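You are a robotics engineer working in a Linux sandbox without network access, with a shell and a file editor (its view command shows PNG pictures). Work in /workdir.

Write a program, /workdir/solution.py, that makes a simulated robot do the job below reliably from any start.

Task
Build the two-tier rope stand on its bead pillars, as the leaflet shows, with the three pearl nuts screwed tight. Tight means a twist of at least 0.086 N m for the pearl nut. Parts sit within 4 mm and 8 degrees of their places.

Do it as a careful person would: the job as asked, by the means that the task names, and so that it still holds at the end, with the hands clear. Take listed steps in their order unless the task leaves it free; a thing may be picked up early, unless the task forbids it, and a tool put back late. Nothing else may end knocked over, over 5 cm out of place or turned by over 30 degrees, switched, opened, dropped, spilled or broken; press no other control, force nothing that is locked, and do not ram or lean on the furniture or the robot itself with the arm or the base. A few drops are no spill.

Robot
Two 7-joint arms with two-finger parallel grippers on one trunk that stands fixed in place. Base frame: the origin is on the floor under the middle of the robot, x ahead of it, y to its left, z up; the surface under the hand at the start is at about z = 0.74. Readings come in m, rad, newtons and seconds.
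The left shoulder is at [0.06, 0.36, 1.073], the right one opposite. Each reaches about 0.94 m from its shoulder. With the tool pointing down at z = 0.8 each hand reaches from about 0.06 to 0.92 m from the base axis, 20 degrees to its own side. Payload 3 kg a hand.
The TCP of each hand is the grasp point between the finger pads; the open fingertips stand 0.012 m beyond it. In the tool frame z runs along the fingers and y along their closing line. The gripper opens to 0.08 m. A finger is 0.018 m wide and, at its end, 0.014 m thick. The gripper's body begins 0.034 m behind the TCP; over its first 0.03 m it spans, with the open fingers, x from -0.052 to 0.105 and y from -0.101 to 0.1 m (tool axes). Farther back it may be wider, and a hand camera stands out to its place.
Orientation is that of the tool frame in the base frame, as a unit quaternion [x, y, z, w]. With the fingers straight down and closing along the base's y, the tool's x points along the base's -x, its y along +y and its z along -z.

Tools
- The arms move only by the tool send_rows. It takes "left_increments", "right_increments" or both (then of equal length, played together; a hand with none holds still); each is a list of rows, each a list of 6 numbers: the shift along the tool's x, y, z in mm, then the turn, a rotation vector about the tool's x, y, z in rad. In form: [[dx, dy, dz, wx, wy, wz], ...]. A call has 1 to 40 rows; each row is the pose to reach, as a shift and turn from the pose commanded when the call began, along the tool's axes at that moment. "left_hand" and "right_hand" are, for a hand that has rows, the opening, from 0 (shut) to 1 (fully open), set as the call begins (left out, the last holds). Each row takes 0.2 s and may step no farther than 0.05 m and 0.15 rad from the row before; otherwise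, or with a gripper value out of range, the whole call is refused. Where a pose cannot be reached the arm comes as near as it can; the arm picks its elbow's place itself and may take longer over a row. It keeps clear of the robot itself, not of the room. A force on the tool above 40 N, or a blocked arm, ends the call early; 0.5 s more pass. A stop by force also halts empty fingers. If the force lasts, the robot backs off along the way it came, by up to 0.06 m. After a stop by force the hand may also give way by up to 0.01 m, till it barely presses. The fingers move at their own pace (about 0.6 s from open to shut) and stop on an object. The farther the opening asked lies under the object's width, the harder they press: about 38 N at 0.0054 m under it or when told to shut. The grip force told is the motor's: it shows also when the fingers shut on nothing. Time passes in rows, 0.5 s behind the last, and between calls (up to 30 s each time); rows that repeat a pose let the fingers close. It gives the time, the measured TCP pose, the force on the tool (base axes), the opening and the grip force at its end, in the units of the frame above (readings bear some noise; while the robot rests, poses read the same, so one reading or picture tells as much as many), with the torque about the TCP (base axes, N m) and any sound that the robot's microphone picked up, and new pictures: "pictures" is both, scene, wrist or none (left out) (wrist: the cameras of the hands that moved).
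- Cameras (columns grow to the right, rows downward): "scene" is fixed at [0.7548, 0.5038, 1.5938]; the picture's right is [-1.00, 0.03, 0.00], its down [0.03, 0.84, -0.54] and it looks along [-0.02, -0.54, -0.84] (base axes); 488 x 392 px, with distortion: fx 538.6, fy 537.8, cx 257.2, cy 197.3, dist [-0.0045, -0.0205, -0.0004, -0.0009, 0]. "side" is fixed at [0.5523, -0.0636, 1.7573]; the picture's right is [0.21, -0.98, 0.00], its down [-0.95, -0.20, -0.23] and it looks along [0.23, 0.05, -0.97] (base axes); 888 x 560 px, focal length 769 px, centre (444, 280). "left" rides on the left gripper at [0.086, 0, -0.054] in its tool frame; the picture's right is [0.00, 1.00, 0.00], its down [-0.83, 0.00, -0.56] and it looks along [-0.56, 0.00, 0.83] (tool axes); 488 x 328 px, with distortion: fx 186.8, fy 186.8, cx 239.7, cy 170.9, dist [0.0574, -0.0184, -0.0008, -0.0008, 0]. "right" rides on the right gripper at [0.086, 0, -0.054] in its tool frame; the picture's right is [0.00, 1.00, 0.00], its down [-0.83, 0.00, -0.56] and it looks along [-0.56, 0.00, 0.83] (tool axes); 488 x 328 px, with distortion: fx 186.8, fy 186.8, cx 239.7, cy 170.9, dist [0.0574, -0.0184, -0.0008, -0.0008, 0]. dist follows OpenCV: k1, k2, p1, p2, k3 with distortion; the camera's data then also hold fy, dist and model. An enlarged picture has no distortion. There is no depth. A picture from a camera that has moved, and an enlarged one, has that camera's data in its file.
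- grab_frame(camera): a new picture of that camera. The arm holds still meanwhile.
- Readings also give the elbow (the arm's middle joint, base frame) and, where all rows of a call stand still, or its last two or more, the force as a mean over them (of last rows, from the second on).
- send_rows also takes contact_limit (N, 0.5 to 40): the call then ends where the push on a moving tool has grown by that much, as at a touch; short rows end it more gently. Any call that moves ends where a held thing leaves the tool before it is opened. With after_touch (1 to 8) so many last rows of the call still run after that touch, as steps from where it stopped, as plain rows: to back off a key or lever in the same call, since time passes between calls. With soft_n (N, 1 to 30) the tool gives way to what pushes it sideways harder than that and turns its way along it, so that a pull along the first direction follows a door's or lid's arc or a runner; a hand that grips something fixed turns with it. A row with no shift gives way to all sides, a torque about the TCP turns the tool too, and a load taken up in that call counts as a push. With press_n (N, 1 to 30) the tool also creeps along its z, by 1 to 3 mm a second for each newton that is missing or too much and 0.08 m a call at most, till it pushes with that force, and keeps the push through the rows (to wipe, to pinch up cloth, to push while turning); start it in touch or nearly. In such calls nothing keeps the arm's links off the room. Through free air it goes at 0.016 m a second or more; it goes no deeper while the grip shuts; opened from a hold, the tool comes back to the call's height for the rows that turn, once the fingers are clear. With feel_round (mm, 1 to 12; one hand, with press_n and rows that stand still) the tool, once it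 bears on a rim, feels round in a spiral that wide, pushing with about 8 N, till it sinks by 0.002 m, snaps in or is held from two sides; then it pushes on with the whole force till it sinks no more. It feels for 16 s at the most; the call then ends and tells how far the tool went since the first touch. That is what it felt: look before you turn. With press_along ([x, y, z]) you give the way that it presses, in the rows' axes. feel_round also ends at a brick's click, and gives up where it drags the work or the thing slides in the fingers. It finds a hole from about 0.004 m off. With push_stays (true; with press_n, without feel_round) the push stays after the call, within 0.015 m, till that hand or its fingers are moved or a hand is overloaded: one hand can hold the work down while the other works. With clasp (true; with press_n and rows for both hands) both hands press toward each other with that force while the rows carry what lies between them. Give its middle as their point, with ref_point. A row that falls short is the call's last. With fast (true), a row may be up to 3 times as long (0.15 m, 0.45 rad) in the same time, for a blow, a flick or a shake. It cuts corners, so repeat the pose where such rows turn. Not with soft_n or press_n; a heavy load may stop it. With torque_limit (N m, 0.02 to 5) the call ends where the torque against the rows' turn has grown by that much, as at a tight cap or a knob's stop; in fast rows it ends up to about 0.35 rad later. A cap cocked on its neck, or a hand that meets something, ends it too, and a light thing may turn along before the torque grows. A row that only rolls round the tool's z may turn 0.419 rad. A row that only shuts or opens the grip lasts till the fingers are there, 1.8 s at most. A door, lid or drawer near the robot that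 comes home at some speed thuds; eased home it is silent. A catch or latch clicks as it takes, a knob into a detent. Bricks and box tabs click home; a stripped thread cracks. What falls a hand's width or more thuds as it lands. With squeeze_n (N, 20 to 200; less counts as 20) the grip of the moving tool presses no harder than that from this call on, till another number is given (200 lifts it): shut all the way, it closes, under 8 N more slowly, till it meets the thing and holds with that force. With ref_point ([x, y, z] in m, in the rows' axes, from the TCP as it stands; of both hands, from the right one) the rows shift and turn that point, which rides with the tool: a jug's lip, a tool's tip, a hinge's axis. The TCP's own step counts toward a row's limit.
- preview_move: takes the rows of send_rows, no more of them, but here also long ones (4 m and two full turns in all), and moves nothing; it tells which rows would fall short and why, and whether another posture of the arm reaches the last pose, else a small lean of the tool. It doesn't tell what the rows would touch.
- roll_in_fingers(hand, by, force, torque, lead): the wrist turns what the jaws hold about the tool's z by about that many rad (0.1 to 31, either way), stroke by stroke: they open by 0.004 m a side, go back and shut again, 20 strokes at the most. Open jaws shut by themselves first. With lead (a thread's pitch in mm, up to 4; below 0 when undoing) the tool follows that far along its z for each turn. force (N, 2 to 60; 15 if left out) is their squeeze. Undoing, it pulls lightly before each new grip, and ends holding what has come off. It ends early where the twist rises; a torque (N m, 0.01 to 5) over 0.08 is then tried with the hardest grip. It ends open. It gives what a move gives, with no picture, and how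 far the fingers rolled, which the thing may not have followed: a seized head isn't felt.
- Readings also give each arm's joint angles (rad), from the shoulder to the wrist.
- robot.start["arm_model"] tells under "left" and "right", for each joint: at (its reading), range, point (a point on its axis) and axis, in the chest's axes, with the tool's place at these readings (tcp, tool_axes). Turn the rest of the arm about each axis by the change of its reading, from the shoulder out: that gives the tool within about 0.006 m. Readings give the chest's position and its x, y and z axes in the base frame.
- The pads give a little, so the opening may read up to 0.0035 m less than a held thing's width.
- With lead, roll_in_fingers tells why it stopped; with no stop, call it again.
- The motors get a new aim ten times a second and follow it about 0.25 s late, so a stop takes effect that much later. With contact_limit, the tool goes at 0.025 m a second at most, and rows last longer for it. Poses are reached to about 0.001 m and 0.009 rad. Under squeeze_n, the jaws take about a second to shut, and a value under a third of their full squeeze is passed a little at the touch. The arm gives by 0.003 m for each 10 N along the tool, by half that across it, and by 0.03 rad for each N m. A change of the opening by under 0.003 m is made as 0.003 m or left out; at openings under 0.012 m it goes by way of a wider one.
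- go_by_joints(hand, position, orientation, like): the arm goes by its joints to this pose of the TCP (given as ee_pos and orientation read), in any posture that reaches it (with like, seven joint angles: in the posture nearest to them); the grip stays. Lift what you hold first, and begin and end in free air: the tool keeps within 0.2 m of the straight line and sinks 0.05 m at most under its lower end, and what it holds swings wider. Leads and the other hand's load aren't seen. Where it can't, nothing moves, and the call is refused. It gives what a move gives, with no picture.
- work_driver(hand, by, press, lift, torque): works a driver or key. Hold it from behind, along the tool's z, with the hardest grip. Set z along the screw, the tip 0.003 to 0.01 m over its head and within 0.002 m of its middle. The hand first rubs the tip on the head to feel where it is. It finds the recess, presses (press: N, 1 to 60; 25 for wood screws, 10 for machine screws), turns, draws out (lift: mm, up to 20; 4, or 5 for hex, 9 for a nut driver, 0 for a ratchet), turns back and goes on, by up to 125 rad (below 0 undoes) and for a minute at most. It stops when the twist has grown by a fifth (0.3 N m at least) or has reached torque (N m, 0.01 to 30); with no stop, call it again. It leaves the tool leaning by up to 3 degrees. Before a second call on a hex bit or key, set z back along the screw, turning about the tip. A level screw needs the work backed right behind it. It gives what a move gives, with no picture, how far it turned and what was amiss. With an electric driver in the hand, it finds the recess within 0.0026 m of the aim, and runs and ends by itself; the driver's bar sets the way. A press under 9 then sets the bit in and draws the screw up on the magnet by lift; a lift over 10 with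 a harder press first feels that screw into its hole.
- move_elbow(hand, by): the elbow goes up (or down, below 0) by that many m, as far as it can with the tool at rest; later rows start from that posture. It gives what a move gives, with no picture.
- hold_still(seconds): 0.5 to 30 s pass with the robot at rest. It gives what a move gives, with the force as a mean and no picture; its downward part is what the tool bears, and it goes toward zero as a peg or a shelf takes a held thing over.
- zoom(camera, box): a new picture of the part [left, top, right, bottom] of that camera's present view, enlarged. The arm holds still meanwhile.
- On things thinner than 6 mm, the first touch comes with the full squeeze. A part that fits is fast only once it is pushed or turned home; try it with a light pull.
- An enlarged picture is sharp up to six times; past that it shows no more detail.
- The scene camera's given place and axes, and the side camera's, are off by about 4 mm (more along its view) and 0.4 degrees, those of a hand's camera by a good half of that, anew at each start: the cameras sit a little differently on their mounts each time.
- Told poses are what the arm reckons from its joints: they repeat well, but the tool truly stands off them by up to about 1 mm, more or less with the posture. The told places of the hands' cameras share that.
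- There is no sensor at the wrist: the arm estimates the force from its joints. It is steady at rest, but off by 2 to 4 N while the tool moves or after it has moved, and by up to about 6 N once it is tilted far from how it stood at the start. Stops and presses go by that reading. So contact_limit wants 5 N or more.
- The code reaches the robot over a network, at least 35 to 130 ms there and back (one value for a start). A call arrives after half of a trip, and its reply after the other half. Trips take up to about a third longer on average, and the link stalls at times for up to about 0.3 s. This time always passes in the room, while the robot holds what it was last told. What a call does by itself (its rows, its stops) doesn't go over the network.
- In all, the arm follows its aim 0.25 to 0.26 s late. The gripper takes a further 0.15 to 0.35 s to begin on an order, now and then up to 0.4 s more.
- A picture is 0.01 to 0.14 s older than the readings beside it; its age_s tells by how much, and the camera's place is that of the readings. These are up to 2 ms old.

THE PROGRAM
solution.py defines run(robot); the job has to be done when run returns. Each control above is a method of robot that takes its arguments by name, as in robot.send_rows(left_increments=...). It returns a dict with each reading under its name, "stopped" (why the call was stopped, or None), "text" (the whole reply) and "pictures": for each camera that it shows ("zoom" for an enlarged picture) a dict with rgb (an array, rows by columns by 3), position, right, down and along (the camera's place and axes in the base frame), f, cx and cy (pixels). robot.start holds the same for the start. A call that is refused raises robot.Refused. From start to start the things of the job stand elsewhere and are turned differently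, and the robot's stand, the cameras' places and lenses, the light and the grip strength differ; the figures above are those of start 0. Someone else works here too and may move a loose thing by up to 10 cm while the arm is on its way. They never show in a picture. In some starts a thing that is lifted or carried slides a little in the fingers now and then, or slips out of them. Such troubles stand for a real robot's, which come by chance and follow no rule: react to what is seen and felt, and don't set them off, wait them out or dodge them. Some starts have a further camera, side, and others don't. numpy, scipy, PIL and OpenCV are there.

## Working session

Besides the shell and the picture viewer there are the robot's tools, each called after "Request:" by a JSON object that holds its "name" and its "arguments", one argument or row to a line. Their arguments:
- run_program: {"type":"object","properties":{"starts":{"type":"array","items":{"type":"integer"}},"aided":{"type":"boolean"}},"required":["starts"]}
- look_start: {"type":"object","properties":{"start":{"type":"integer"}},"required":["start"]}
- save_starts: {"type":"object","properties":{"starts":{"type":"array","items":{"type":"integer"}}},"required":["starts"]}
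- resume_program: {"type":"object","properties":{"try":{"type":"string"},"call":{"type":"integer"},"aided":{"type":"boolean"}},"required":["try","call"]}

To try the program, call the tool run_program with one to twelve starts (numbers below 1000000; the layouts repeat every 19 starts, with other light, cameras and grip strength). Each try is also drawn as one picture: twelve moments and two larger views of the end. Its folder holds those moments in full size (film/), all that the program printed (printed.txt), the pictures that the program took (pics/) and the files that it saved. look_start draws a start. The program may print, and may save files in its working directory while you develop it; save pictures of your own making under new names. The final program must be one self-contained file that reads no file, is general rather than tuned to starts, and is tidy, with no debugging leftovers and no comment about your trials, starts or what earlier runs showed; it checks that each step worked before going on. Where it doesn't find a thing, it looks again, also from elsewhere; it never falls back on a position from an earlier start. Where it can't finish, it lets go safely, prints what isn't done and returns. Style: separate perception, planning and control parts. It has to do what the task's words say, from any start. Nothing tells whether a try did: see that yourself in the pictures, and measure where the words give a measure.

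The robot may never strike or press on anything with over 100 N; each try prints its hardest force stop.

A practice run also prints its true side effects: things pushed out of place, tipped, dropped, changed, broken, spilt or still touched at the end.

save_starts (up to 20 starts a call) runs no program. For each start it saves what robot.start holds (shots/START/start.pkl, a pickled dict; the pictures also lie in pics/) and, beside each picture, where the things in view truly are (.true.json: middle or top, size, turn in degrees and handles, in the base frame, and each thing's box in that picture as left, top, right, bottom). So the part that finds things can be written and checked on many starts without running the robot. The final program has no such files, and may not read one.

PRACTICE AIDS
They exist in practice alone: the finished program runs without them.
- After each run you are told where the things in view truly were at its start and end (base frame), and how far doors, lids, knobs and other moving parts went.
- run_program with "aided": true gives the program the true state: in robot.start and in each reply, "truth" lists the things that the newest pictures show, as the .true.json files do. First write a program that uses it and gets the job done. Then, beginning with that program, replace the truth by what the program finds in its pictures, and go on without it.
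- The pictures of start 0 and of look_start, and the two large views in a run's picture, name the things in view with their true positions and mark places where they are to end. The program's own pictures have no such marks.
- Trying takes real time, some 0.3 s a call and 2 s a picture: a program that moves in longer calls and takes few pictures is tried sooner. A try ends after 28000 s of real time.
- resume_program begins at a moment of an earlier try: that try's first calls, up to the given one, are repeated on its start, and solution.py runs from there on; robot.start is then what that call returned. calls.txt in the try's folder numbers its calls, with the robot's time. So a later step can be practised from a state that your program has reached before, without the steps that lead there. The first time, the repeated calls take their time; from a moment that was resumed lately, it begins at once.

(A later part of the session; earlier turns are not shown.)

```bash
cd /workdir && cat src/b4_eye.py src/c_plan.py
```

```text
# ======================================================================================
# Perception: a hand's camera
# ======================================================================================

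SURE = 0.4  # the share of an outline that has to lie on edges
ARM_REACH = 0.9


class Eye:
    """Takes pictures with one hand's camera and keeps the world up to date with what they show."""

    def __init__(self, robot, side, world, shoulders):
        self.robot, self.side, self.world, self.shoulders = robot, side, world, shoulders
        told = robot.start["pictures"][side]
        axes = Rotation.from_matrix(np.transpose([told["right"], told["down"], told["along"]])).as_matrix()
        self.mount = Thing("camera", np.array(told["position"]), axes).within(tool_in(robot.start, side))
        self.calibrated = False
        self.view = None

    def look(self):
        """Takes a wide view once the arm has come to rest."""
        readings = self.robot.hold_still(seconds=0.5)
        tool = tool_in(readings, self.side)
        picture = self.robot.grab_frame(camera=self.side)["pictures"][self.side]
        self.view = View(picture, self.mount.on(tool), tool, readings[self.side + "_width"])

    def close_up(self, place, radius):
        """An enlarged view of what is within this radius of a place."""
        view = self.view
        depth = max((place - view.camera.place) @ view.camera.axis, radius)
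        half = view.size * np.clip(radius / depth * view.focal[1] / view.size[1], 1 / 12, 1 / 2)
        middle = np.clip(view.project(place), half, view.size - half)
        box = np.rint(np.r_[middle - half, middle + half]).astype(int).tolist()
        picture = self.robot.zoom(camera=self.side, box=box)["pictures"]["zoom"]
        return View(picture, view.camera, view.tool, view.opening)

    def calibrate(self):
        """Finds where the camera truly sits on the hand, by the open fingertips."""
        self.look()
        tips = self.view.tool.at(np.outer([1, -1], [0, 0.575 * self.view.opening, 0]))
        mount, share = locate_camera([self.close_up(tip, 0.02) for tip in tips])
        if share > 0.5:
            self.mount, self.calibrated = mount, True

    def _in_hand(self):
        return [self.world.held[self.side].on(self.view.tool)] if self.side in self.world.held else []

    def _blockers(self, without=()):
        return np.r_[self.world.obstacles(without), balls_of(self._in_hand())]

    def _round_blockers(self):
        """Beads and nuts only: what may hide a rod or a rim, but is neither."""
        things = self.world.loose + self.world.fitted() + self._in_hand()
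        return balls_of(thing for thing in things if not thing.is_tray)

    # ---- looking for things ----

    def search(self):
        """Looks for whatever is not accounted for."""
        self.look()
        if self.world.stand_lost:
            self._find_stand()
        if self.world.stand_lost:
            return
        for rod, seat in self.world.open_seats().items():
            if seat.kind in self.world.missing() and self.sees_on(seat):
                self.world.fill(rod)
        if "small" in self.world.missing():
            self._find_top()
        self.note_parts()

    def _rims(self, kind):
        """Trays of this kind that the view's blue rings could belong to, with no regard to their turn."""
        for cone in blue_rings(self.view):
            for guess in trays_behind(self.view, cone, kind):
                if guess.tilt < 1.1 and -0.03 < guess.place[2] - self.world.board < 0.14:
                    slide = np.r_[0.008 * unit(guess.place - self.view.camera.place), 0, 0, 0]
                    freedom = np.r_[freedoms(0.003, (0.06, 0.06, 0.0), guess.turn), [slide]]
                    tray, share = fit_rim(self.view, guess, freedom, self._round_blockers())
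                    if share > SURE:
                        yield tray

    def _find_stand(self):
        world = self.world
        for rim in self._rims("small" if world.top_on else "large"):
            place = rim.place - PILLAR_TOP * world.top_on * UP
            if rim.tilt > 0.08 or abs(place[2] - world.board) > 0.025:
                continue
            guess = Thing("large", place, world.stand.turn if world.stand else np.eye(3))
            guess = best_yaw(guess, lambda stand: rods_outline(self.view, stand, world))
            stand, share = fit_stand([self.view], guess, freedoms(0.002, (0.0, 0.0, 0.02)), world)
            if share > SURE + 0.05:
                world.stand, world.stand_lost, world.board = stand, False, stand.place[2]
                return

    def _find_top(self):
        found, blockers = [], self._round_blockers()
        for rim in self._rims("small"):
            close = self.close_up(rim.place, 0.065)
            guess = best_yaw(rim, lambda tray: holes_outline(close, tray).visible(blockers))
            found.append(fit_top(self.view, close, guess, freedoms(0.002, 0.02), blockers))
        tray, share = max(found, key=lambda fitted: fitted[1], default=(None, 0.0))
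        if share > SURE + 0.05:
            self.world.loose.append(self._at_rest(tray))

    @staticmethod
    def _at_rest(tray):
        """A tray that seems all but level is level."""
        return Thing(tray.kind, tray.place, rotation(tray.yaw * UP)) if tray.tilt < 0.03 else tray

    def note_parts(self, trusted=None):
        """Takes a closer look at each bead or nut that shows where none was, or not where one was."""
        view, world = self.view, self.world
        hiding = balls_of(thing for thing in world.fitted() + self._in_hand() if not thing.is_tray)
        spots = round_spots(view, world, hiding)
        confirmed = []
        for part in [thing for thing in world.loose if not thing.is_tray]:
            around = part.place + 0.018 * circle(12) @ view.camera.turn.T
            near = np.linalg.norm(part.place - view.camera.place) < 0.8 * SIGHT
            if part is trusted or any(view.off_ray(part.place, spot) < 0.006 for spot in spots):
                confirmed.append(part)
            elif near and view.sees(around, self._blockers([part])).all():
                world.loose.remove(part)
                spots.append(view.on_level(view.project(part.place[None]), part.ground + BEAD_RADIUS)[0])
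        for spot in spots:
            if apart(spot, self.shoulders).min() > ARM_REACH or not view.sees(spot[None], balls_of(confirmed))[0]:
                continue
            stale = [thing for thing in world.loose if not thing.is_tray and apart(thing.place, spot) < 0.02]
            part = recognise(self.close_up(spot, 0.03), spot, self._blockers(stale))
            if part and all(np.linalg.norm(part.place - other.place) > 0.02 for other in confirmed + world.fitted()):
                world.loose = [thing for thing in world.loose if thing not in stale] + [part]
                confirmed.append(part)

    # ---- measuring things that are known ----

    def measure_loose(self, thing):
        """A loose thing's exact pose, from close by."""
        self.look()
        tilt = 0.0 if thing.stands else 0.08
        if thing.is_tray:
            freedom = freedoms(0.003, (tilt / 2, tilt / 2, 0.03), thing.turn)
            found, share = fit_top(self.view, self.close_up(thing.place, 0.065), thing, freedom, self._round_blockers())
        else:
            freedom = freedoms(0.003, (tilt, tilt, 0.0), thing.turn)
            found, share = fit_part(self.close_up(thing.place, 0.028), thing, freedom, self._blockers([thing]))
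        there = share > SURE + 0.1
        self.world.loose.remove(thing)
        if there:
            self.world.loose.append(found)
        self.note_parts(trusted=found)
        if not there:
            raise Setback(f"the {NAMES[thing.kind]} is not where it was")
        return found

    def measure_stand(self, close_views=()):
        """Places the stand anew by the last view and by these close ones."""
        world, blockers = self.world, self._round_blockers()
        covers = [thing.at(TOP_SHAPE) for thing in self._in_hand() if thing.is_tray]
        if covers:  # only a part of the rim shows beside a tray in the hand
            stand, share = fit(world.stand, freedoms((0.003, 0.003, 0.0007)), lambda moved: [
                outside(rim_outline(self.view, moved).visible(blockers), covers[0])])
        else:
            views = [self.view, *close_views]
            stand, share = best_fit(
                fit_stand(views, world.stand, freedoms((shift, shift, 0.001), (0.0, 0.0, spin)), world, blockers)
                for shift, spin in ((0.003, 0.02), (0.008, 0.1)))
        if share < SURE:
            world.stand_lost = True
            raise Setback("the stand is not where it was")
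        world.stand = stand
        return stand

    def measure_held(self):
        """Finds how the held thing sits in the fingers, which may have let it slide. Gives the close view."""
        tool, thing = self.view.tool, self._in_hand()[0]
        if thing.is_tray:
            close = self.close_up(thing.place, 0.065)
            fits = [fit_top(self.view, close, thing, freedoms(*spread)) for spread in ((0.002, 0.025), (0.006, 0.12))]
        else:
            close = self.close_up(thing.place - 0.006 * UP, 0.03)
            fits = [fit_part(close, thing, freedoms((0.0025, 0.0007, 0.0025), (0.0, spin, 0.0), tool.turn))
                    for spin in (0.0, 0.25)]
        found, share = best_fit(fits)
        if share > SURE:
            self.world.held[self.side] = found.within(tool)
        return close

    def sees_on(self, seat):
        """The thing that the last view shows on this seat, or None."""
        if not self.view.sees(seat.place[None])[0]:
            return None
        if seat.is_tray:
            found, share = fit_rim(self.view, seat, freedoms(0.002, (0.02, 0.02, 0.0)), self._round_blockers())
        else:
            others = [thing for thing in self.world.fitted() if not thing.is_tray and apart(thing.place, seat.place) > 0.01]
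            found, share = fit_part(self.close_up(seat.place, 0.03), seat, freedoms(0.0015), balls_of(others))
        placed = np.linalg.norm(found.place - seat.place) < 0.004 and found.stands
        return found if placed and share > SURE - 0.05 else None


# ======================================================================================
# Planning
# ======================================================================================

ARM_SPAN = 0.703  # from shoulder to wrist, with the elbow still a little bent
WRIST_BACK, WRIST_ASIDE, WRIST_RADIUS = 0.207, 0.088, 0.07
YAW_MIDDLE, YAW_PLAY = np.radians(47), np.radians(155)  # the last joint's range about the arm's bearing
INWARD_LEAN = np.radians(16)  # how far the fingers may point back towards the shoulder
LEANS = np.radians([0, -10, -18, -25, -32, -40, -50, 12, 25])
MARGIN, LEAST_MARGIN = 0.003, 0.001

# By kind: the opening to come with, how far back the hand looks first, and where its fingertips pinch a wall.
OPENING = {"blue": 0.044, "pearl": 0.044, "nut": 0.04, "large": 0.026, "small": 0.024}
NARROW_OPENING = {"blue": 0.036, "pearl": 0.036, "nut": 0.032}
HOVER = {"blue": 0.05, "pearl": 0.05, "nut": 0.05, "large": 0.11, "small": 0.11}
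PINCH_HEIGHT = {"large": 0.017, "small": 0.009}
STAGING = 0.018  # how far over a rod's tip a part is aimed


def make_pose(place, yaw, lean=0.0):
    """A pose is [x, y, z, yaw, lean, roll]. With all angles zero the fingers point down and close along y.

    A lean swings the fingers away from the hand's camera, towards the yaw's heading.
    """
    return np.array([*place, yaw, lean, 0.0])


def tool_at(pose):
    turn = Rotation.from_euler("ZYX", [pose[3], -pose[4], pose[5]]).as_matrix()
    return Thing("tool", pose[:3], turn * [-1.0, 1.0, -1.0])


def shifted(pose, by):
    return pose + np.r_[by, 0.0, 0.0, 0.0]


def raised(pose, by):
    return shifted(pose, by * UP)


def backed(pose, by):
    return shifted(pose, -by * tool_at(pose).axis)


def in_hand(thing, pose):
    """A thing in the tool frame once it is gripped at this pose. A bead's top is the face nearer the palm."""
    held = thing.within(tool_at(pose))
    return held.flipped() if thing.kind in LAYERS and held.axis[2] > 0 else held


def rise_of(seat, world):
    """How far a thing goes down the rods from their tips to this seat."""
    return world.stand.place[2] + ROD_TOP - (seat.place[2] - STANDING[seat.kind])


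def gap_between(some, others):
    return (cdist(some[:, :3], others[:, :3]) - some[:, 3:] - others[:, 3]).min(initial=np.inf)


def room_at(places, things):
    """The level distance from each place to the nearest of these balls."""
    return (cdist(places[:, :2], things[:, :2]) - things[:, 3]).min(1, initial=1.0)


def is_cramped(thing, world):
    """Whether a bead or nut lies in a tray or close by something."""
    return not thing.is_tray and gap_between(thing.balls, world.obstacles(without=[thing])) < 0.018


def is_among_rods(part, world):
    return not world.top_on and apart(part.place, world.stand.place) < RIM_RADIUS["large"]


def opening_for(thing, world):
    return (NARROW_OPENING if is_cramped(thing, world) else OPENING)[thing.kind]


def roomy_spots(part, world):
    """Places near a cramped part where the fingers would get at it, and the things that it can't be pushed through."""
    things = world.obstacles(without=[part])
    things = things[np.abs(things[:, 2] - part.place[2]) < 0.012]
    if is_among_rods(part, world):
        return world.stand.at(-0.052 * circle(3)), things
    spots = part.place + 0.03 * circle(12)
    return [spots[room_at(spots, things).argmax()]], things


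class Planner:
    """Reach, clearance and the choice of poses for one arm."""

    def __init__(self, side, shoulder, world):
        self.shoulder, self.world = shoulder, world
        self.yaw_middle = YAW_MIDDLE if side == "right" else -YAW_MIDDLE
        self.tried = []  # poses that have not helped since the job last got on

    # ---- what the arm can do ----

    def bearing(self, place):
        return np.arctan2(place[1] - self.shoulder[1], place[0] - self.shoulder[0])

    def middle_yaw(self, place):
        return self.bearing(place) + self.yaw_middle

    def pose_of(self, tool):
        """The tool's pose, its yaw counted as the last joint would get there."""
        yaw, pitch, roll = Rotation.from_matrix(tool.turn * [-1.0, 1.0, -1.0]).as_euler("ZYX")
        middle = self.middle_yaw(tool.place)
        return np.r_[tool.place, middle + wrap(yaw - middle), -pitch, roll]

    def holding(self, held, target):
        """The pose that brings a held thing to the target's pose."""
        turn = target.turn @ held.turn.T
        return self.pose_of(Thing("tool", target.place - turn @ held.place, turn))

    def wrist(self, tool):
        flange = tool.place - WRIST_BACK * tool.axis
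        inward = self.shoulder - flange
        return flange + WRIST_ASIDE * unit(inward - (inward @ tool.axis) * tool.axis)

    def reaches(self, pose, slack=0.0):
        tool = tool_at(pose)
        return (np.linalg.norm(self.wrist(tool) - self.shoulder) <= ARM_SPAN + slack
                and abs(pose[3] - self.middle_yaw(pose)) <= YAW_PLAY + 15 * slack
                and tool.axis @ heading(self.bearing(pose)) >= -np.sin(INWARD_LEAN + 15 * slack))

    def clearance(self, pose, opening, things, held=None):
        """The least gap from the hand, and what it holds, to these balls and to what is under it."""
        tool, boxes = tool_at(pose), np.r_[BODY_BOXES, finger_boxes(opening)]
        lowest = pose[2] + (boxes * tool.turn[2]).min(1).sum(1).min()
        local = (things[:, :3] - tool.place) @ tool.turn
        beside = np.maximum(np.maximum(boxes[:, None, 0] - local, local - boxes[:, None, 1]), 0)
        level = self.world.level_under(pose)
        gaps = [lowest - level + MARGIN, (np.linalg.norm(beside, axis=2) - things[:, 3]).min(initial=np.inf),
                gap_between(balls(self.wrist(tool), WRIST_RADIUS), things)]
        if held:
            load = np.c_[tool.at(held.balls[:, :3]), held.balls[:, 3]]
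            gaps += [gap_between(load, things), (load[:, 2] - load[:, 3]).min() - min(level, self.world.board)]
        return min(gaps)

    def route(self, start, goal, opening, held=None):
        """Waypoints from start to goal: straight if that is clear, else over the things, turning nearer in."""
        things = self.world.obstacles()
        wanted = min([0.012] + [self.clearance(pose, opening, things, held) - 0.001 for pose in (start, goal)])

        def is_clear(a, b):
            steps = int(max(np.linalg.norm(b[:3] - a[:3]) / 0.012, np.abs(b[3:] - a[3:]).max() / 0.12)) + 1
            least = max(wanted, MARGIN) if apart(a, b) > 0.01 else wanted
            return all(self.reaches(pose, slack=0.008) and self.clearance(pose, opening, things, held) >= least
                       for pose in np.linspace(a, b, steps + 1)[1:])

        options = [[goal]]
        for z in max(start[2], goal[2]) + np.arange(0.0, 0.19, 0.02):
            over_start, over_goal = raised(start, z - start[2]), raised(goal, z - goal[2])
            between = (over_start[:3] + over_goal[:3]) / 2
            between -= max(apart(between, self.shoulder) - 0.66, 0.0) * heading(self.bearing(between))
            upright = [make_pose(between, end[3]) for end in (start, goal)]
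            options += [[over_start, over_goal, goal], [over_start, *upright, over_goal, goal]]
        return next((legs for legs in options if all(map(is_clear, [start] + legs, legs))), None)

    # ---- choosing poses; each choice is a cost and a pose, or infinity and None ----

    def cheapest(self, options, surcharge):
        """The best of these (cost, pose) options, counting the surcharge that each pose turns out to have."""
        best_cost, best = np.inf, None
        for cost, pose in sorted(options, key=lambda option: option[0]):
            if cost >= best_cost:
                break
            if self.reaches(pose):
                cost += sum(apart(pose, old) < 0.03 and abs(pose[3] - old[3]) < 0.6 for old in self.tried)
                cost += surcharge(pose) if cost < best_cost else 0.0
                if cost < best_cost:
                    best_cost, best = cost, pose
        return best_cost, best

    def crowding(self, poses, opening, things, margin=MARGIN):
        """A cost for how tight it gets at these poses; infinite if any is blocked or out of reach."""
        least = 0.007
        for pose in poses:
            least = min(least, self.clearance(pose, opening, things))
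            if least < margin or not self.reaches(pose):
                return np.inf
        return 150 * (0.007 - least)

    def effort(self, pose):
        """A cost for an awkward pose."""
        stretch = max(apart(pose, self.shoulder) - 0.7, 0.0)
        return 3 * np.hypot(pose[4], pose[5]) + 0.06 * abs(pose[3] - self.bearing(pose)) + stretch

    def tray_grips(self, tray):
        """Poses that pinch a tray's wall."""
        leans = [0.0] if tray.stands else [0.0, 0.35, -0.35]
        for angle, across, lean in product(np.arange(24) * np.pi / 12, (np.pi / 2, -np.pi / 2), leans):
            height = PINCH_HEIGHT[tray.kind] + FINGERTIP + 0.008 * abs(lean)
            local = make_pose(RIM_RADIUS[tray.kind] * heading(angle) + height * UP, angle + across, lean)
            yield 0.0, self.pose_of(tool_at(local).on(tray))

    def part_grips(self, part):
        """Poses that close across a bead's or nut's axis, and for a cramped one also askew and off its middle."""
        along = np.arctan2(part.axis[1], part.axis[0])
        turns = np.arange(36) * np.pi / 18 if part.stands else [0.0, np.pi]
        rolls, asides, back = [0.0], [0.0], 0.005
        if is_cramped(part, self.world):
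            turns = [turn for turn in np.arange(48) * np.pi / 24
                     if part.stands or part.kind != "nut" or abs(np.sin(turn)) < 0.3]
            rolls, asides, back = [0.0, 0.35, -0.35], [0.0, 0.0045, -0.0045], 0.0075
        for turn, lean, roll in product(turns, LEANS, rolls):
            pose = self.pose_of(tool_at(np.r_[part.place, turn + along * (not part.stands), lean, roll]))
            tool = tool_at(pose)
            for aside in asides:
                place = tool.at([aside, 0.0, -max(back, 0.005 + 0.0035 * lean ** 2)])
                yield 100 * abs(aside) + 2 * abs(tool.turn[:, 1] @ part.axis), np.r_[place, pose[3:]]

    def approach(self, thing):
        """The cost of going in for a thing, as a function of the pose that grips it."""
        things = self.world.obstacles(without=[] if thing.is_tray else [thing])
        opening, margin = opening_for(thing, self.world), LEAST_MARGIN if is_cramped(thing, self.world) else MARGIN

        def cost(pose):
            axis = tool_at(pose).axis
            way = [shifted(pose, -by * axis) for by in np.linspace(0, HOVER[thing.kind], 8)]
            return self.crowding(way + [raised(pose, 0.02)], opening, things, margin)
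        return cost

    def grasp(self, thing, then=lambda held: 0.0):
        """Where to take hold of a thing; `then` tells what the next move would cost with it held so."""
        approach = self.approach(thing)

        def surcharge(pose):
            cost = approach(pose)
            return cost + then(in_hand(thing, pose)) if cost < np.inf else cost

        grips = self.tray_grips(thing) if thing.is_tray else self.part_grips(thing)
        return self.cheapest([(fault + self.effort(pose), pose) for fault, pose in grips], surcharge)

    def nudge(self, part, push, opening):
        """From where a fingertip can give a part this level push."""
        things, way = self.world.obstacles(without=[part]), unit(push)
        behind = part.place - (part.balls[:, 3] - (part.balls[:, :3] - part.place) @ way).max() * way
        tips = [(0.0, 0.0145)] if opening == 0 else [(side * (opening / 2 + 0.007), 0.0075) for side in (1, -1)]
        options = []
        for quarter, lean, (y, half), height in product(range(4), (0, 0.25, -0.25, 0.5, -0.5), tips, (-0.002, 0.006)):
            tool = tool_at(make_pose(behind, np.arctan2(way[1], way[0]) + quarter * np.pi / 2, lean))
            tip = behind - (0.002 + (half if quarter % 2 else 0.01)) * way + height * UP
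            pose = self.pose_of(tool.moved(tip - tool.at([0.0, y, FINGERTIP])))
            options.append((0.3 * self.effort(pose) + 30 * height, pose))
        return self.cheapest(options, lambda pose: 0.3 * self.crowding(
            [shifted(pose, share * push) for share in np.linspace(0, 1, 6)]
            + [raised(pose, by) for by in np.arange(0.01, 0.1, 0.015)], opening, things, LEAST_MARGIN))

    def nudges(self, part):
        """Ways to push a cramped part to where there is room, each as cost, pose, push and opening."""
        spots, things = roomy_spots(part, self.world)
        for spot, veer, opening in product(spots, np.arange(-3, 4) * 0.35, (0.0, FULL_OPENING)):
            wanted = np.r_[(spot - part.place)[:2], 0.0]
            length = np.clip(np.linalg.norm(wanted) * np.cos(veer), 0.012, 0.04)
            way = rotation(veer * UP) @ unit(wanted)
            if room_at(np.linspace(part.place, part.place + length * way, 6), things).min() > 0.008:
                cost, pose = self.nudge(part, (length + 0.003) * way, opening)
                yield cost + 40 * apart(part.place + length * way, spot), pose, (length + 0.003) * way, opening

    def seatings(self, held, seat):
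        """The poses that put a held thing on its seat, in any of the turns that fit."""
        turns = np.arange(3) * THIRD if held.is_tray else np.arange(36) * np.pi / 18
        return [self.holding(held, seat.moved(0.0, turn * UP)) for turn in turns]

    def shortfall(self, pose, seat, things):
        """How far short of a seating pose the hand has to stop on its way down."""
        for by in np.linspace(rise_of(seat, self.world), 0, 24):
            lower = raised(pose, by)
            if not self.reaches(lower) or self.clearance(lower, OPENING[seat.kind], things) < MARGIN:
                return by + 0.002
        return 0.0

    def seating(self, held, seat, yaw):
        """How to put a held thing on its seat, the yaw near this one. A bead may slide the last way alone."""
        things, rise = self.world.obstacles(), rise_of(seat, self.world)
        allowed = rise - 0.012 if seat.kind in LAYERS else 0.0
        unavoidable = max(rise - 0.042, 0.0)  # the rod's tip then comes to the palm

        def surcharge(seated):
            cost = self.crowding([raised(seated, STAGING)], OPENING[seat.kind], things)
            short = self.shortfall(raised(seated, -rise), seat, things) if cost < np.inf else np.inf
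            return cost + 60 * max(short - unavoidable, 0.0) if short <= allowed else np.inf

        at_tips = [raised(pose, rise) for pose in self.seatings(held, seat)]
        options = [(0.06 * abs(pose[3] - yaw) + np.hypot(pose[4], pose[5]), pose) for pose in at_tips]
        return self.cheapest(options, surcharge)

    def free_spots(self, kind):
        """The roomiest places on the board, between those where things stood at first."""
        spots = np.array([(a + b) / 2 for a, b in combinations_with_replacement(self.world.first_places, 2)])
        spots[:, 2] = self.world.board
        room = room_at(spots, self.world.obstacles()) - RIM_RADIUS.get(kind, 0.025)
        merit = np.minimum(room, 0.08) - 0.5 * np.abs(apart(spots, self.shoulder) - 0.7)
        return [spots[k] for k in np.argsort(-merit) if room[k] > 0.01][:6]

    def resting(self, held, like=None):
        """Where to set a held thing down so that it comes to stand.

        Given a pose, it is laid down with that pose's slant instead, its foot away from the arm.
        """
        things, options = self.world.obstacles(), []
        for (rank, spot), yaw in product(enumerate(self.free_spots(held.kind)), np.arange(12) * np.pi / 6):
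            if like is None:  # a bead or nut rights itself from a small tilt
                pose = self.holding(held, Thing(held.kind, spot, rotation(yaw * UP)))
                leans = pose[4] - np.sign(pose[4]) * np.arange(0, 0.01 if held.is_tray else 0.4, 0.09)
            else:
                pose, leans = self.pose_of(tool_at(np.r_[spot, yaw, like[4:]])), [like[4]]
            for lean in leans:
                leaning = np.r_[0, 0, 0, pose[3], lean, pose[5]]
                thing = held.on(tool_at(leaning))
                height = STANDING[held.kind] + 0.007 * np.sin(thing.tilt) if thing.tilt < 0.7 else LYING[held.kind]
                leaning = shifted(leaning, spot + (height + 0.001) * UP - thing.place)
                fault = 4 * thing.tilt if like is None else 1 + thing.axis @ heading(self.bearing(spot))
                options.append((0.05 * rank + fault + 0.2 * self.effort(leaning), leaning))
        return self.cheapest(options, lambda pose: self.crowding(
            [pose, raised(pose, 0.03), backed(pose, 0.03)], OPENING[held.kind], things))


def farthest_seat(world):
    """The rod to fill next: the one farthest from its parts, so that none is carried over a higher pillar."""
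    def distance(rod):
        return sum(apart(thing.place, seats[rod].place) for thing in world.loose if thing.kind == seats[rod].kind)
    seats = world.open_seats()
    return max(seats, key=distance)


def work_spot(world, shoulders):
    """The nearest place for the large tray where upright hands of both arms reach all three rods, or None."""
    stand, others = world.stand, balls_of(world.loose)
    moves = np.mgrid[-50:21, -40:41, 0:1].reshape(3, -1).T * 0.004
    stretch = np.max([apart(stand.sites(0) + moves[:, None], shoulder).max(1) for shoulder in shoulders], axis=0)
    moves, stretch = moves[stretch < 0.83], stretch[stretch < 0.83]
    room = room_at(stand.place + moves, others) - RIM_RADIUS["large"]
    cost = np.linalg.norm(moves, axis=1) + 4 * np.maximum(stretch - 0.783, 0) + 3 * np.maximum(0.031 - room, 0)
    spots = stand.place + moves[np.argsort(cost)]
    return next((spot for spot in spots if can_slide(world, spot)), None)


def can_slide(world, spot):
    """Whether the stand can be slid straight to this spot."""
    room = room_at(np.linspace(world.stand.place, spot, 15), balls_of(world.loose)) - RIM_RADIUS["large"]
    return room.min() >= min(0.011, room[0] - 0.001)
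```

```bash
cd /workdir && cat src/d_hand.py; head -c 18000 src/e_job.py
```

```text
# ======================================================================================
# Control: one hand
# ======================================================================================

GRIP_WIDTH = {"blue": 0.028, "pearl": 0.028, "nut": 0.0245, "large": 0.0075, "small": 0.0075}  # as it reads
GIVE = 0.0003  # of the arm along the tool, for each newton


class Hand:
    """Moves one arm and keeps track of the pose that it was last told."""

    def __init__(self, robot, side, world, shoulders):
        self.robot, self.side, self.world = robot, side, world
        self.plan = Planner(side, shoulders[side], world)
        self.eye = Eye(robot, side, world, list(shoulders.values()))
        self.twists = []
        self._read(robot.start)
        self.aim = self.pose.copy()

    @property
    def held(self):
        return self.world.held.get(self.side)

    @property
    def twist(self):
        """The torque on the tool about the vertical; a single reading is too noisy."""
        return np.mean(self.twists[-3:])

    def grips(self, kind):
        return abs(self.opening - GRIP_WIDTH[kind]) < 0.0045

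    def _read(self, readings):
        self.pose = self.plan.pose_of(tool_in(readings, self.side))
        self.opening = readings[self.side + "_width"]
        self.twists.append(readings[self.side + "_wrist_torque"][2])

    def _send(self, rows, end, opening=None, **options):
        """Plays rows that lead to the pose `end`. Tells why they were stopped or fell short, if so."""
        options[self.side + "_increments"] = np.round(rows, 5).tolist()
        if opening is not None:
            options[self.side + "_hand"] = min(opening / FULL_OPENING, 1.0)
        try:
            reply = self.robot.send_rows(**options)
        except self.robot.Refused as refusal:
            raise Setback(f"a move was refused: {refusal}") from refusal
        self._read(reply)
        miss = self.pose - end
        miss[3] = wrap(miss[3])
        self.pose[3] = end[3] + miss[3]
        off = max(np.linalg.norm(miss[:3]) / 0.002, np.abs(miss[3:]).max() / 0.02)
        self.aim = self.pose.copy() if reply["stopped"] or off > 1 else end + 0.2 * miss
        if self.held and ("left the tool" in (reply["stopped"] or "") or not self.grips(self.held.kind)):
            raise Setback(f"the {NAMES[self.world.held.pop(self.side).kind]} slipped out of the fingers")
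        return reply["stopped"] or ("it fell short" if off > 2.5 else None)

    def _follow(self, poses, opening=None, **options):
        """Plays a list of poses, in as many calls as that takes."""
        while poses:
            tool, rows = tool_at(self.aim), []
            for pose in poses[:40]:
                step = tool_at(pose).within(tool)
                turn = Rotation.from_matrix(step.turn).as_rotvec()
                if rows and np.linalg.norm(turn) > 2.8:
                    break
                rows.append(np.r_[1000 * step.place, turn])
            stopped = self._send(rows, poses[len(rows) - 1], opening, **options)
            if stopped:
                return stopped
            poses = poses[len(rows):]
        return None

    def _steps(self, waypoints, step):
        poses, here = [], self.aim
        for there in waypoints:
            count = max(np.linalg.norm(there[:3] - here[:3]) / step, np.linalg.norm(there[3:] - here[3:]) / 0.115)
            if count > 0.01:
                poses += poses[-1:] + list(np.linspace(here, there, int(count) + 2)[1:])
            here = there
        return poses or [here]

    def move(self, *waypoints, step=0.03, opening=None):
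        """Goes straight through the waypoints and checks that it got there."""
        stopped = self._follow(self._steps(waypoints, step), opening)
        if stopped:
            raise Setback(f"the {self.side} hand did not get there: {stopped}")

    def travel(self, goal, opening=None):
        """Goes to the goal by a way that is clear of all that is known."""
        legs = self.plan.route(self.aim, goal, max(self.opening, opening or 0.0), self.held)
        if legs is None:
            raise Setback(f"no clear way for the {self.side} hand")
        self.move(*legs, opening=opening)

    def feel(self, goal, limit=6.0):
        """Goes gently towards the goal till it touches something. Tells how far it then still is."""
        self._follow(self._steps([goal], 0.01), contact_limit=limit)
        return np.linalg.norm(self.pose[:3] - goal[:3])

    def shut(self, force):
        self._follow([self.aim] * 2, 0.0, squeeze_n=force)

    def open(self, opening):
        self.world.held.pop(self.side, None)
        self._follow([self.aim] * 2, opening)

    def spin(self, angle, sink=0.0, rate=0.4, **options):
        """Rolls the upright tool clockwise, seen from above, while it sinks. `rate` is the turn a row."""
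        share = np.linspace(0, 1, max(int(abs(angle) / rate) + 2, 4))[1:, None]
        return self._send(share * [0, 0, 1000 * sink, 0, 0, angle], self.aim + [0, 0, -sink, -angle, 0, 0], **options)

    def let_up(self, force):
        """Takes back a push of this force along the tool."""
        self._send([[0, 0, -1000 * GIVE * force, 0, 0, 0]] * 2, self.aim)
        self.aim = self.pose.copy()


# ======================================================================================
# Control: the steps of the job
# ======================================================================================

PATIENCE = 14  # steps in a row that may pass without the job getting on
SQUEEZE = {"blue": 25, "pearl": 25, "nut": 25, "large": 25, "small": 60}

# For the left hand, and mirrored for the right: where it waits, and from where it looks around (x, y, yaw).
PARKING = (0.52, 0.33, 0.98)
VANTAGES = [(0.72, 0.17, 0.0), (0.74, 0.17, -3.1), (0.72, 0.0, -1.6), (0.6, 0.1, 0.0), (0.68, 0.36, 0.0)]
VANTAGE_HEIGHT = 0.95

NUT_GRIP = 0.0085  # of the TCP over the pearl's middle, so that the open fingers pass over the tray's rim
NUT_OPENING = 0.034
FIRST_TURN, STROKE, NIP = 0.5, 4.8, 0.8
FREE_TURN = 2 * np.pi * THREAD_TRAVEL / THREAD_PITCH - 3.0  # a nut is sure to run freely for so long
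PRESSING = {"press_n": 10, "push_stays": True}  # keeps the stand from turning with a nut
SLIP_SINK = 0.0009  # a nip sinks by more than this only if the fingers slip round the nut
HARD_SQUEEZE = 40


class Job:
    """Does the leaflet's steps one by one, each by what the world shows at the time."""

    def __init__(self, robot):
        start = robot.start
        shoulders = {side: np.array(start["arm_model"][side]["point"][0]) @ start["chest axes"] + start["chest position"]
                     for side in ("left", "right")}
        self.world = World()
        self.shoulders = list(shoulders.values())
        self.hands = [Hand(robot, side, self.world, shoulders) for side in shoulders]
        self.active = None  # the hand that is over the board
        self.home = None  # the stand as it stood before it was first slid
        self.slides_home = 0

    # ---- the order of things ----

    def build(self):
        """Takes step after step; after a setback it gets clear, looks around and goes on from what it finds."""
        best, tries, upset = -1, 0, True
        while tries < PATIENCE:
            tries += 1
            try:
                if upset:
                    self.get_clear()
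                    self.survey()
                    self.empty_hands()
                step = self.next_step()
                if step is None:
                    return
                step()
                upset = False
            except Setback as setback:
                print(f"Setback: {setback}.")
                upset = True
            progress = len(self.world.fitted()) + len(self.world.snug) + len(self.world.tight)
            if progress > best:
                best, tries = progress, 0
                for hand in self.hands:
                    hand.plan.tried.clear()

    def next_step(self):
        world = self.world
        if world.stand_lost:
            raise Setback("the large tray is not to be seen")
        if len(world.tight) == 3:
            return self.slide_home if self.is_astray() and self.slides_home < 3 else None
        if max(apart(world.stand.sites(0), shoulder).max() for shoulder in self.shoulders) > 0.795:
            spot = work_spot(world, self.shoulders)
            if spot is not None and apart(spot, world.stand.place) > 0.012:
                return partial(self.slide_stand, world.stand.moved(spot - world.stand.place))
        if len(world.snug) == 3:
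            return partial(self.tighten_nut, min(world.snug - world.tight.keys()))
        for rod in world.nut_turn.keys() - world.snug:
            return partial(self.screw_nut, rod)
        return partial(self.fit_part, farthest_seat(world))

    def is_astray(self):
        stand, home = self.world.stand, self.home
        return (home is not None and can_slide(self.world, home.place)
                and (apart(stand.place, home.place) > 0.002 or abs(wrap(stand.yaw - home.yaw)) > 0.05))

    def undone(self):
        world = self.world
        counts = [(9 - sum(world.beads_on), "bead(s) not threaded"), (1 - world.top_on, "small tray not put on"),
                  (3 - len(world.tight), "nut(s) not screwed tight")]
        return [f"{count} {what}" for count, what in counts if count]

    def finish(self):
        """Sets down whatever is still held and takes both hands away."""
        for step in [self.get_clear, self.empty_hands] + [partial(self.park, hand) for hand in self.hands]:
            try:
                step()
            except Setback as setback:
                print(f"Setback: {setback}.")

    # ---- getting about and looking around ----

    def park(self, hand):
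        hand.travel(make_pose(np.multiply(PARKING, [1, np.sign(hand.plan.shoulder[1]), 1]), 0.0))

    def use(self, hand):
        """Takes the other hand out of the way."""
        if self.active not in (None, hand):
            self.park(self.active)
        self.active = hand

    def get_clear(self):
        """Lets go of whatever is not being carried, and rises."""
        hand = self.active
        if hand is None or hand.aim[2] > VANTAGE_HEIGHT - 0.02:
            return
        if not hand.held:
            hand.open(max(hand.opening + 0.012, OPENING["small"]))
        top = raised(hand.aim, VANTAGE_HEIGHT - 0.015 - hand.aim[2])
        while not hand.plan.reaches(top, slack=0.004) and apart(top, hand.plan.shoulder) > 0.6:
            top = shifted(top, -0.01 * heading(hand.plan.bearing(top)))
        hand.move(raised(hand.aim, min(0.04, top[2] - hand.aim[2])), top, step=0.015)

    def survey(self):
        """Looks from one place after another till all parts are accounted for."""
        world = self.world
        if self.active and self.active.eye.calibrated and world.missing():
            self.active.eye.search()
        for x, y, yaw in VANTAGES:
            for hand in sorted(self.hands, key=lambda hand: hand is not self.active):
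                if hand.eye.calibrated and not world.missing():
                    continue
                side = np.sign(hand.plan.shoulder[1])
                self.use(hand)
                hand.travel(make_pose([x, side * y, VANTAGE_HEIGHT], side * yaw), None if hand.held else FULL_OPENING)
                if not hand.eye.calibrated:
                    hand.eye.calibrate()
                hand.eye.search()
        if not world.first_places and not world.stand_lost:
            world.first_places = [thing.place for thing in world.loose + [world.stand]]

    # ---- taking and leaving things ----

    def choose(self, things, then=None):
        """The free hand, the thing and the pose for the cheapest grasp, or None."""
        choices = []
        for hand, thing in product([hand for hand in self.hands if not hand.held], things):
            cost, pose = hand.plan.grasp(thing, *[partial(then, hand)] if then else [])
            if pose is not None:
                choices.append((cost + 0.3 * (hand is not self.active), hand, thing, pose))
        return min(choices, key=lambda choice: choice[0])[1:] if choices else None

    def grip(self, hand, thing, pose, measure):
        """Closes on a thing where `measure` finds it from close by. Gives it as it is then held."""
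        self.use(hand)
        hand.plan.tried.append(pose)
        planned, hover = thing.within(tool_at(pose)), HOVER[thing.kind]
        hand.travel(backed(pose, hover), opening_for(thing, self.world))
        thing = measure()
        pose = hand.plan.holding(planned, thing)
        if hand.plan.approach(thing)(pose) == np.inf:
            raise Setback(f"there is no room to take the {NAMES[thing.kind]} this way")
        hand.move(backed(pose, hover), backed(pose, 0.035))
        if hand.feel(pose) > 0.003:
            raise Setback(f"the fingers met something beside the {NAMES[thing.kind]}")
        hand.shut(SQUEEZE[thing.kind])
        if not hand.grips(thing.kind):
            raise Setback(f"the fingers missed the {NAMES[thing.kind]}")
        return thing

    def pick_up(self, hand, thing, pose):
        world = self.world
        thing = self.grip(hand, thing, pose, partial(hand.eye.measure_loose, thing))
        held = in_hand(thing, hand.pose)
        world.held[hand.side] = held if thing.is_tray else held.moved([0.0, -held.place[1], 0.0])
        world.loose.remove(thing)
        hand.move(raised(hand.aim, 0.025), step=0.015)

    def set_down(self, hand):
        """Stands the held thing on a free spot; if it can't stand yet, lays it where it can be stood up next."""
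        self.use(hand)
        held = hand.held
        _, pose = hand.plan.resting(held)
        if pose is None and not held.is_tray:
            _, pose = hand.plan.resting(held, like=hand.aim)
        if pose is None:
            raise Setback(f"there is no place to set the {NAMES[held.kind]} down")
        hand.plan.tried.append(pose)
        hand.travel(raised(pose, 0.03))
        if hand.feel(pose) > 0.006:
            raise Setback(f"the place for the {NAMES[held.kind]} is not free")
        hand.open(OPENING[held.kind])
        hand.move(backed(hand.aim, 0.03))
        self.get_clear()
        self.survey()

    def empty_hands(self):
        for hand in self.hands:
            if hand.held:
                self.set_down(hand)

    def nudge(self, part):
        """Pushes a cramped part with a fingertip to where there is more room. Tells whether it could."""
        options = [(*option, hand) for hand in self.hands for option in hand.plan.nudges(part) if option[0] < np.inf]
        if not options:
            return False
        _, pose, push, opening, hand = min(options, key=lambda option: option[0])
        self.use(hand)
        hand.plan.tried.append(pose)
        hand.travel(raised(pose, 0.09), opening)
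        self.world.loose.remove(part)
        if hand.feel(pose) > 0.004:
            raise Setback(f"the finger did not get behind the {NAMES[part.kind]}")
        hand.feel(shifted(pose, push))
        hand.move(pose, raised(pose, 0.09), step=0.01)
        self.survey()
        return True

    def slide_home(self):
        self.slides_home += 1
        self.slide_stand(self.home)

    def slide_stand(self, goal):
        """Slides the stand over the board by its uppermost rim."""
        world = self.world

        def rim():
            return world.top_seat() if world.top_on else world.stand

        def target():
            return Thing(rim().kind, np.r_[goal.place[:2], rim().place[2]], goal.turn)

        def measure():
            hand.eye.look()
            hand.eye.measure_stand()
            hand.eye.note_parts()
            return rim()

        def cost_there(hand, held):
            there = hand.plan.holding(held, target())
            way = np.linspace(hand.plan.holding(held, rim()), there, 8)
            return hand.plan.crowding([*way, raised(there, 0.11)], OPENING["large"], balls_of(world.loose))

        choice = self.choose([rim()], cost_there)
        if choice is None:
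            raise Setback("the stand cannot be taken hold of")
        hand, thing, pose = choice
        self.grip(hand, thing, pose, measure)
        self.home = self.home or world.stand
        there = hand.plan.holding(rim().within(tool_at(hand.aim)), target())
        world.stand_lost = True
        hand.move(there, step=0.01)
        hand.open(OPENING[thing.kind])
        world.stand, world.stand_lost = Thing("large", np.r_[goal.place[:2], world.stand.place[2]], goal.turn), False
        hand.move(raised(hand.aim, HOVER[thing.kind]))
        measure()

    # ---- putting parts on the rods ----

    def fetch(self, seat):
        """Picks up a part for this seat, or else moves one so that it can be picked up next."""
        def cost_to_seat(hand, held):
            if held.is_tray:
                return hand.plan.seating(held, seat, 0.0)[0]
            return 0.0 if abs(held.axis[1]) < 0.05 else np.inf

        def cost_to_stand(hand, held):
            return hand.plan.resting(held)[0]

        things = [thing for thing in self.world.loose if thing.kind == seat.kind]
        if not things:
            raise Setback(f"no {NAMES[seat.kind]} is to be seen")
        fallen_in = [thing for thing in things if apart(thing.place, self.world.stand.place) < RIM_RADIUS["large"]]
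        for group in (fallen_in, things):
            choice = self.choose([thing for thing in group if thing.stands], cost_to_seat)
            if choice:
                self.pick_up(*choice)
                return
            choice = self.choose(group, cost_to_stand) or self.choose(group)
            if choice:
                self.pick_up(*choice)
                self.set_down(choice[0])
                return
            if any(self.nudge(thing) for thing in group if is_cramped(thing, self.world)):
                return
        raise Setback(f"the {NAMES[seat.kind]} cannot be taken hold of")

    def aim_at_seat(self, hand, rod):
        """Carries the held part over its rod and aims it by sight. Gives the pose that has it at the rod's tip."""
        world, eye = self.world, hand.eye
        _, pose = hand.plan.seating(hand.held, world.open_seats()[rod], hand.aim[3])
        if pose is None:
            return None
        hand.plan.tried.append(pose)
        for _ in range(3):
            hand.travel(raised(pose, STAGING))
            eye.look()
            close = eye.measure_held()
            eye.measure_stand([] if hand.held.is_tray else [close, eye.close_up(world.stand.at(0.085 * UP), 0.07)])
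            seat, earlier = world.open_seats()[rod], pose
            pose = min(hand.plan.seatings(hand.held, seat), key=lambda seated: abs(seated[3] - earlier[3]))
            pose = raised(pose, rise_of(seat, world))
            if np.linalg.norm(pose[:3] - earlier[:3]) < 0.005 and np.abs(pose[3:] - earlier[3:]).max() < 0.05:
                return pose
        raise Setback(f"the {NAMES[seat.kind]} does not keep its place in the fingers")

    def fit_part(self, rod):
        """Puts the next part on this rod, or the small tray on all three, and checks that it sits there."""
        world = self.world
        if not world.held:
            self.fetch(world.open_seats()[rod])
        hand = next((hand for hand in self.hands if hand.held), None)
        if hand is None:
            return
        self.use(hand)
        at_tip = self.aim_at_seat(hand, rod) if hand.held.kind == world.open_seats()[rod].kind else None
        if at_tip is None:
            self.set_down(hand)
            return

        seat = world.open_seats()[rod]
        rise = rise_of(seat, world)
        if seat.kind == "nut":  # it is to touch the thread
            depth, enough = rise + 0.003, 0.0025
        else:
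            depth = rise - max(hand.plan.shortfall(raised(at_tip, -rise), seat, world.obstacles()), 0.001)
            enough = min(depth - 0.002, 0.012)
        hand.move(raised(at_tip, 0.005))
        for limit in (6.0, 12.0):
            hand.feel(raised(at_tip, -depth), limit)
            sunk = at_tip[2] - hand.pose[2]
            if sunk >= enough:
                break
        if sunk < (0.0 if seat.kind == "nut" else 0.007):
            raise Setback(f"the {NAMES[seat.kind]} does not go on")
        if seat.kind == "nut":
            held = world.held.pop(hand.side)
            hand.move(hand.plan.holding(held, held.on(tool_at(hand.aim)).moved(0.0, -FIRST_TURN * UP)))
        hand.open(OPENING[seat.kind])
        hand.move(raised(hand.aim, sunk + (0.06 if seat.is_tray else STAGING)))
        hand.eye.look()
        if not hand.eye.sees_on(seat):
            raise Setback(f"the {NAMES[seat.kind]} is not on its seat")
        world.fill(rod)

    # ---- screwing ----

    def go_over_nut(self, rod, yaw_of):
        """Brings the nearer hand over a nut, turned as `yaw_of` its middle yaw tells. Gives the hand."""
        place = self.world.nut_seat(rod).place
        hand = min(self.hands, key=lambda hand: apart(place, hand.plan.shoulder) + 0.05 * (hand is not self.active))
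        self.use(hand)
        hand.travel(make_pose(place + 0.05 * UP, yaw_of(hand.plan.middle_yaw(place))), NUT_OPENING)
        hand.eye.look()
        hand.eye.measure_stand()
        return hand

    def grip_nut(self, hand, rod, yaw, squeeze):
        """Closes on a nut where the last view shows it."""
        world = self.world
        seat = world.nut_seat(rod)
        nut = hand.eye.sees_on(seat)
        if nut is None or world.nut_turn[rod] > 2 * FREE_TURN:
            del world.nut_turn[rod]
            world.snug.discard(rod)
            raise Setback("the nut is not going down its stud")
        world.stand = world.stand.moved(np.r_[nut.place[:2] - seat.place[:2], 0.0])
        pose = make_pose(world.nut_seat(rod).place + NUT_GRIP * UP, yaw)
        hand.move(raised(pose, 0.008), pose, step=0.015)
        hand.shut(squeeze)
        if not hand.grips("nut"):
            raise Setback("the fingers missed the nut")

    def screw_nut(self, rod):
        """Runs a nut down its stud stroke by stroke till it is snug."""
        world = self.world
        hand = self.go_over_nut(rod, lambda middle: middle + STROKE / 2)
        wound_back = hand.aim[3]
        while rod not in world.snug:
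            self.grip_nut(hand, rod, wound_back, SQUEEZE["nut"])
            if world.nut_turn[rod] + STROKE < FREE_TURN:
                world.nut_turn[rod] += STROKE
                hand.spin(STROKE, sink=STROKE / (2 * np.pi) * THREAD_PITCH)
            else:
                self.nip_up(hand, rod)
            hand.open(NUT_OPENING)
            hand.move(raised(hand.aim, 0.012))
            if rod not in world.snug:
                hand.spin(hand.aim[3] - wound_back)
                hand.eye.look()
        hand.move(raised(hand.aim, 0.03))

    def nip_up(self, hand, rod):
        """Turns a lightly gripped nut on in short nips till the fingers slip round it, which makes them sink."""
        hand.spin(0.0, **PRESSING)
        for _ in range(round(STROKE / NIP)):
            height = hand.pose[2]
            self.world.nut_turn[rod] += NIP
            hand.spin(NIP, rate=0.12, **PRESSING)
        
```

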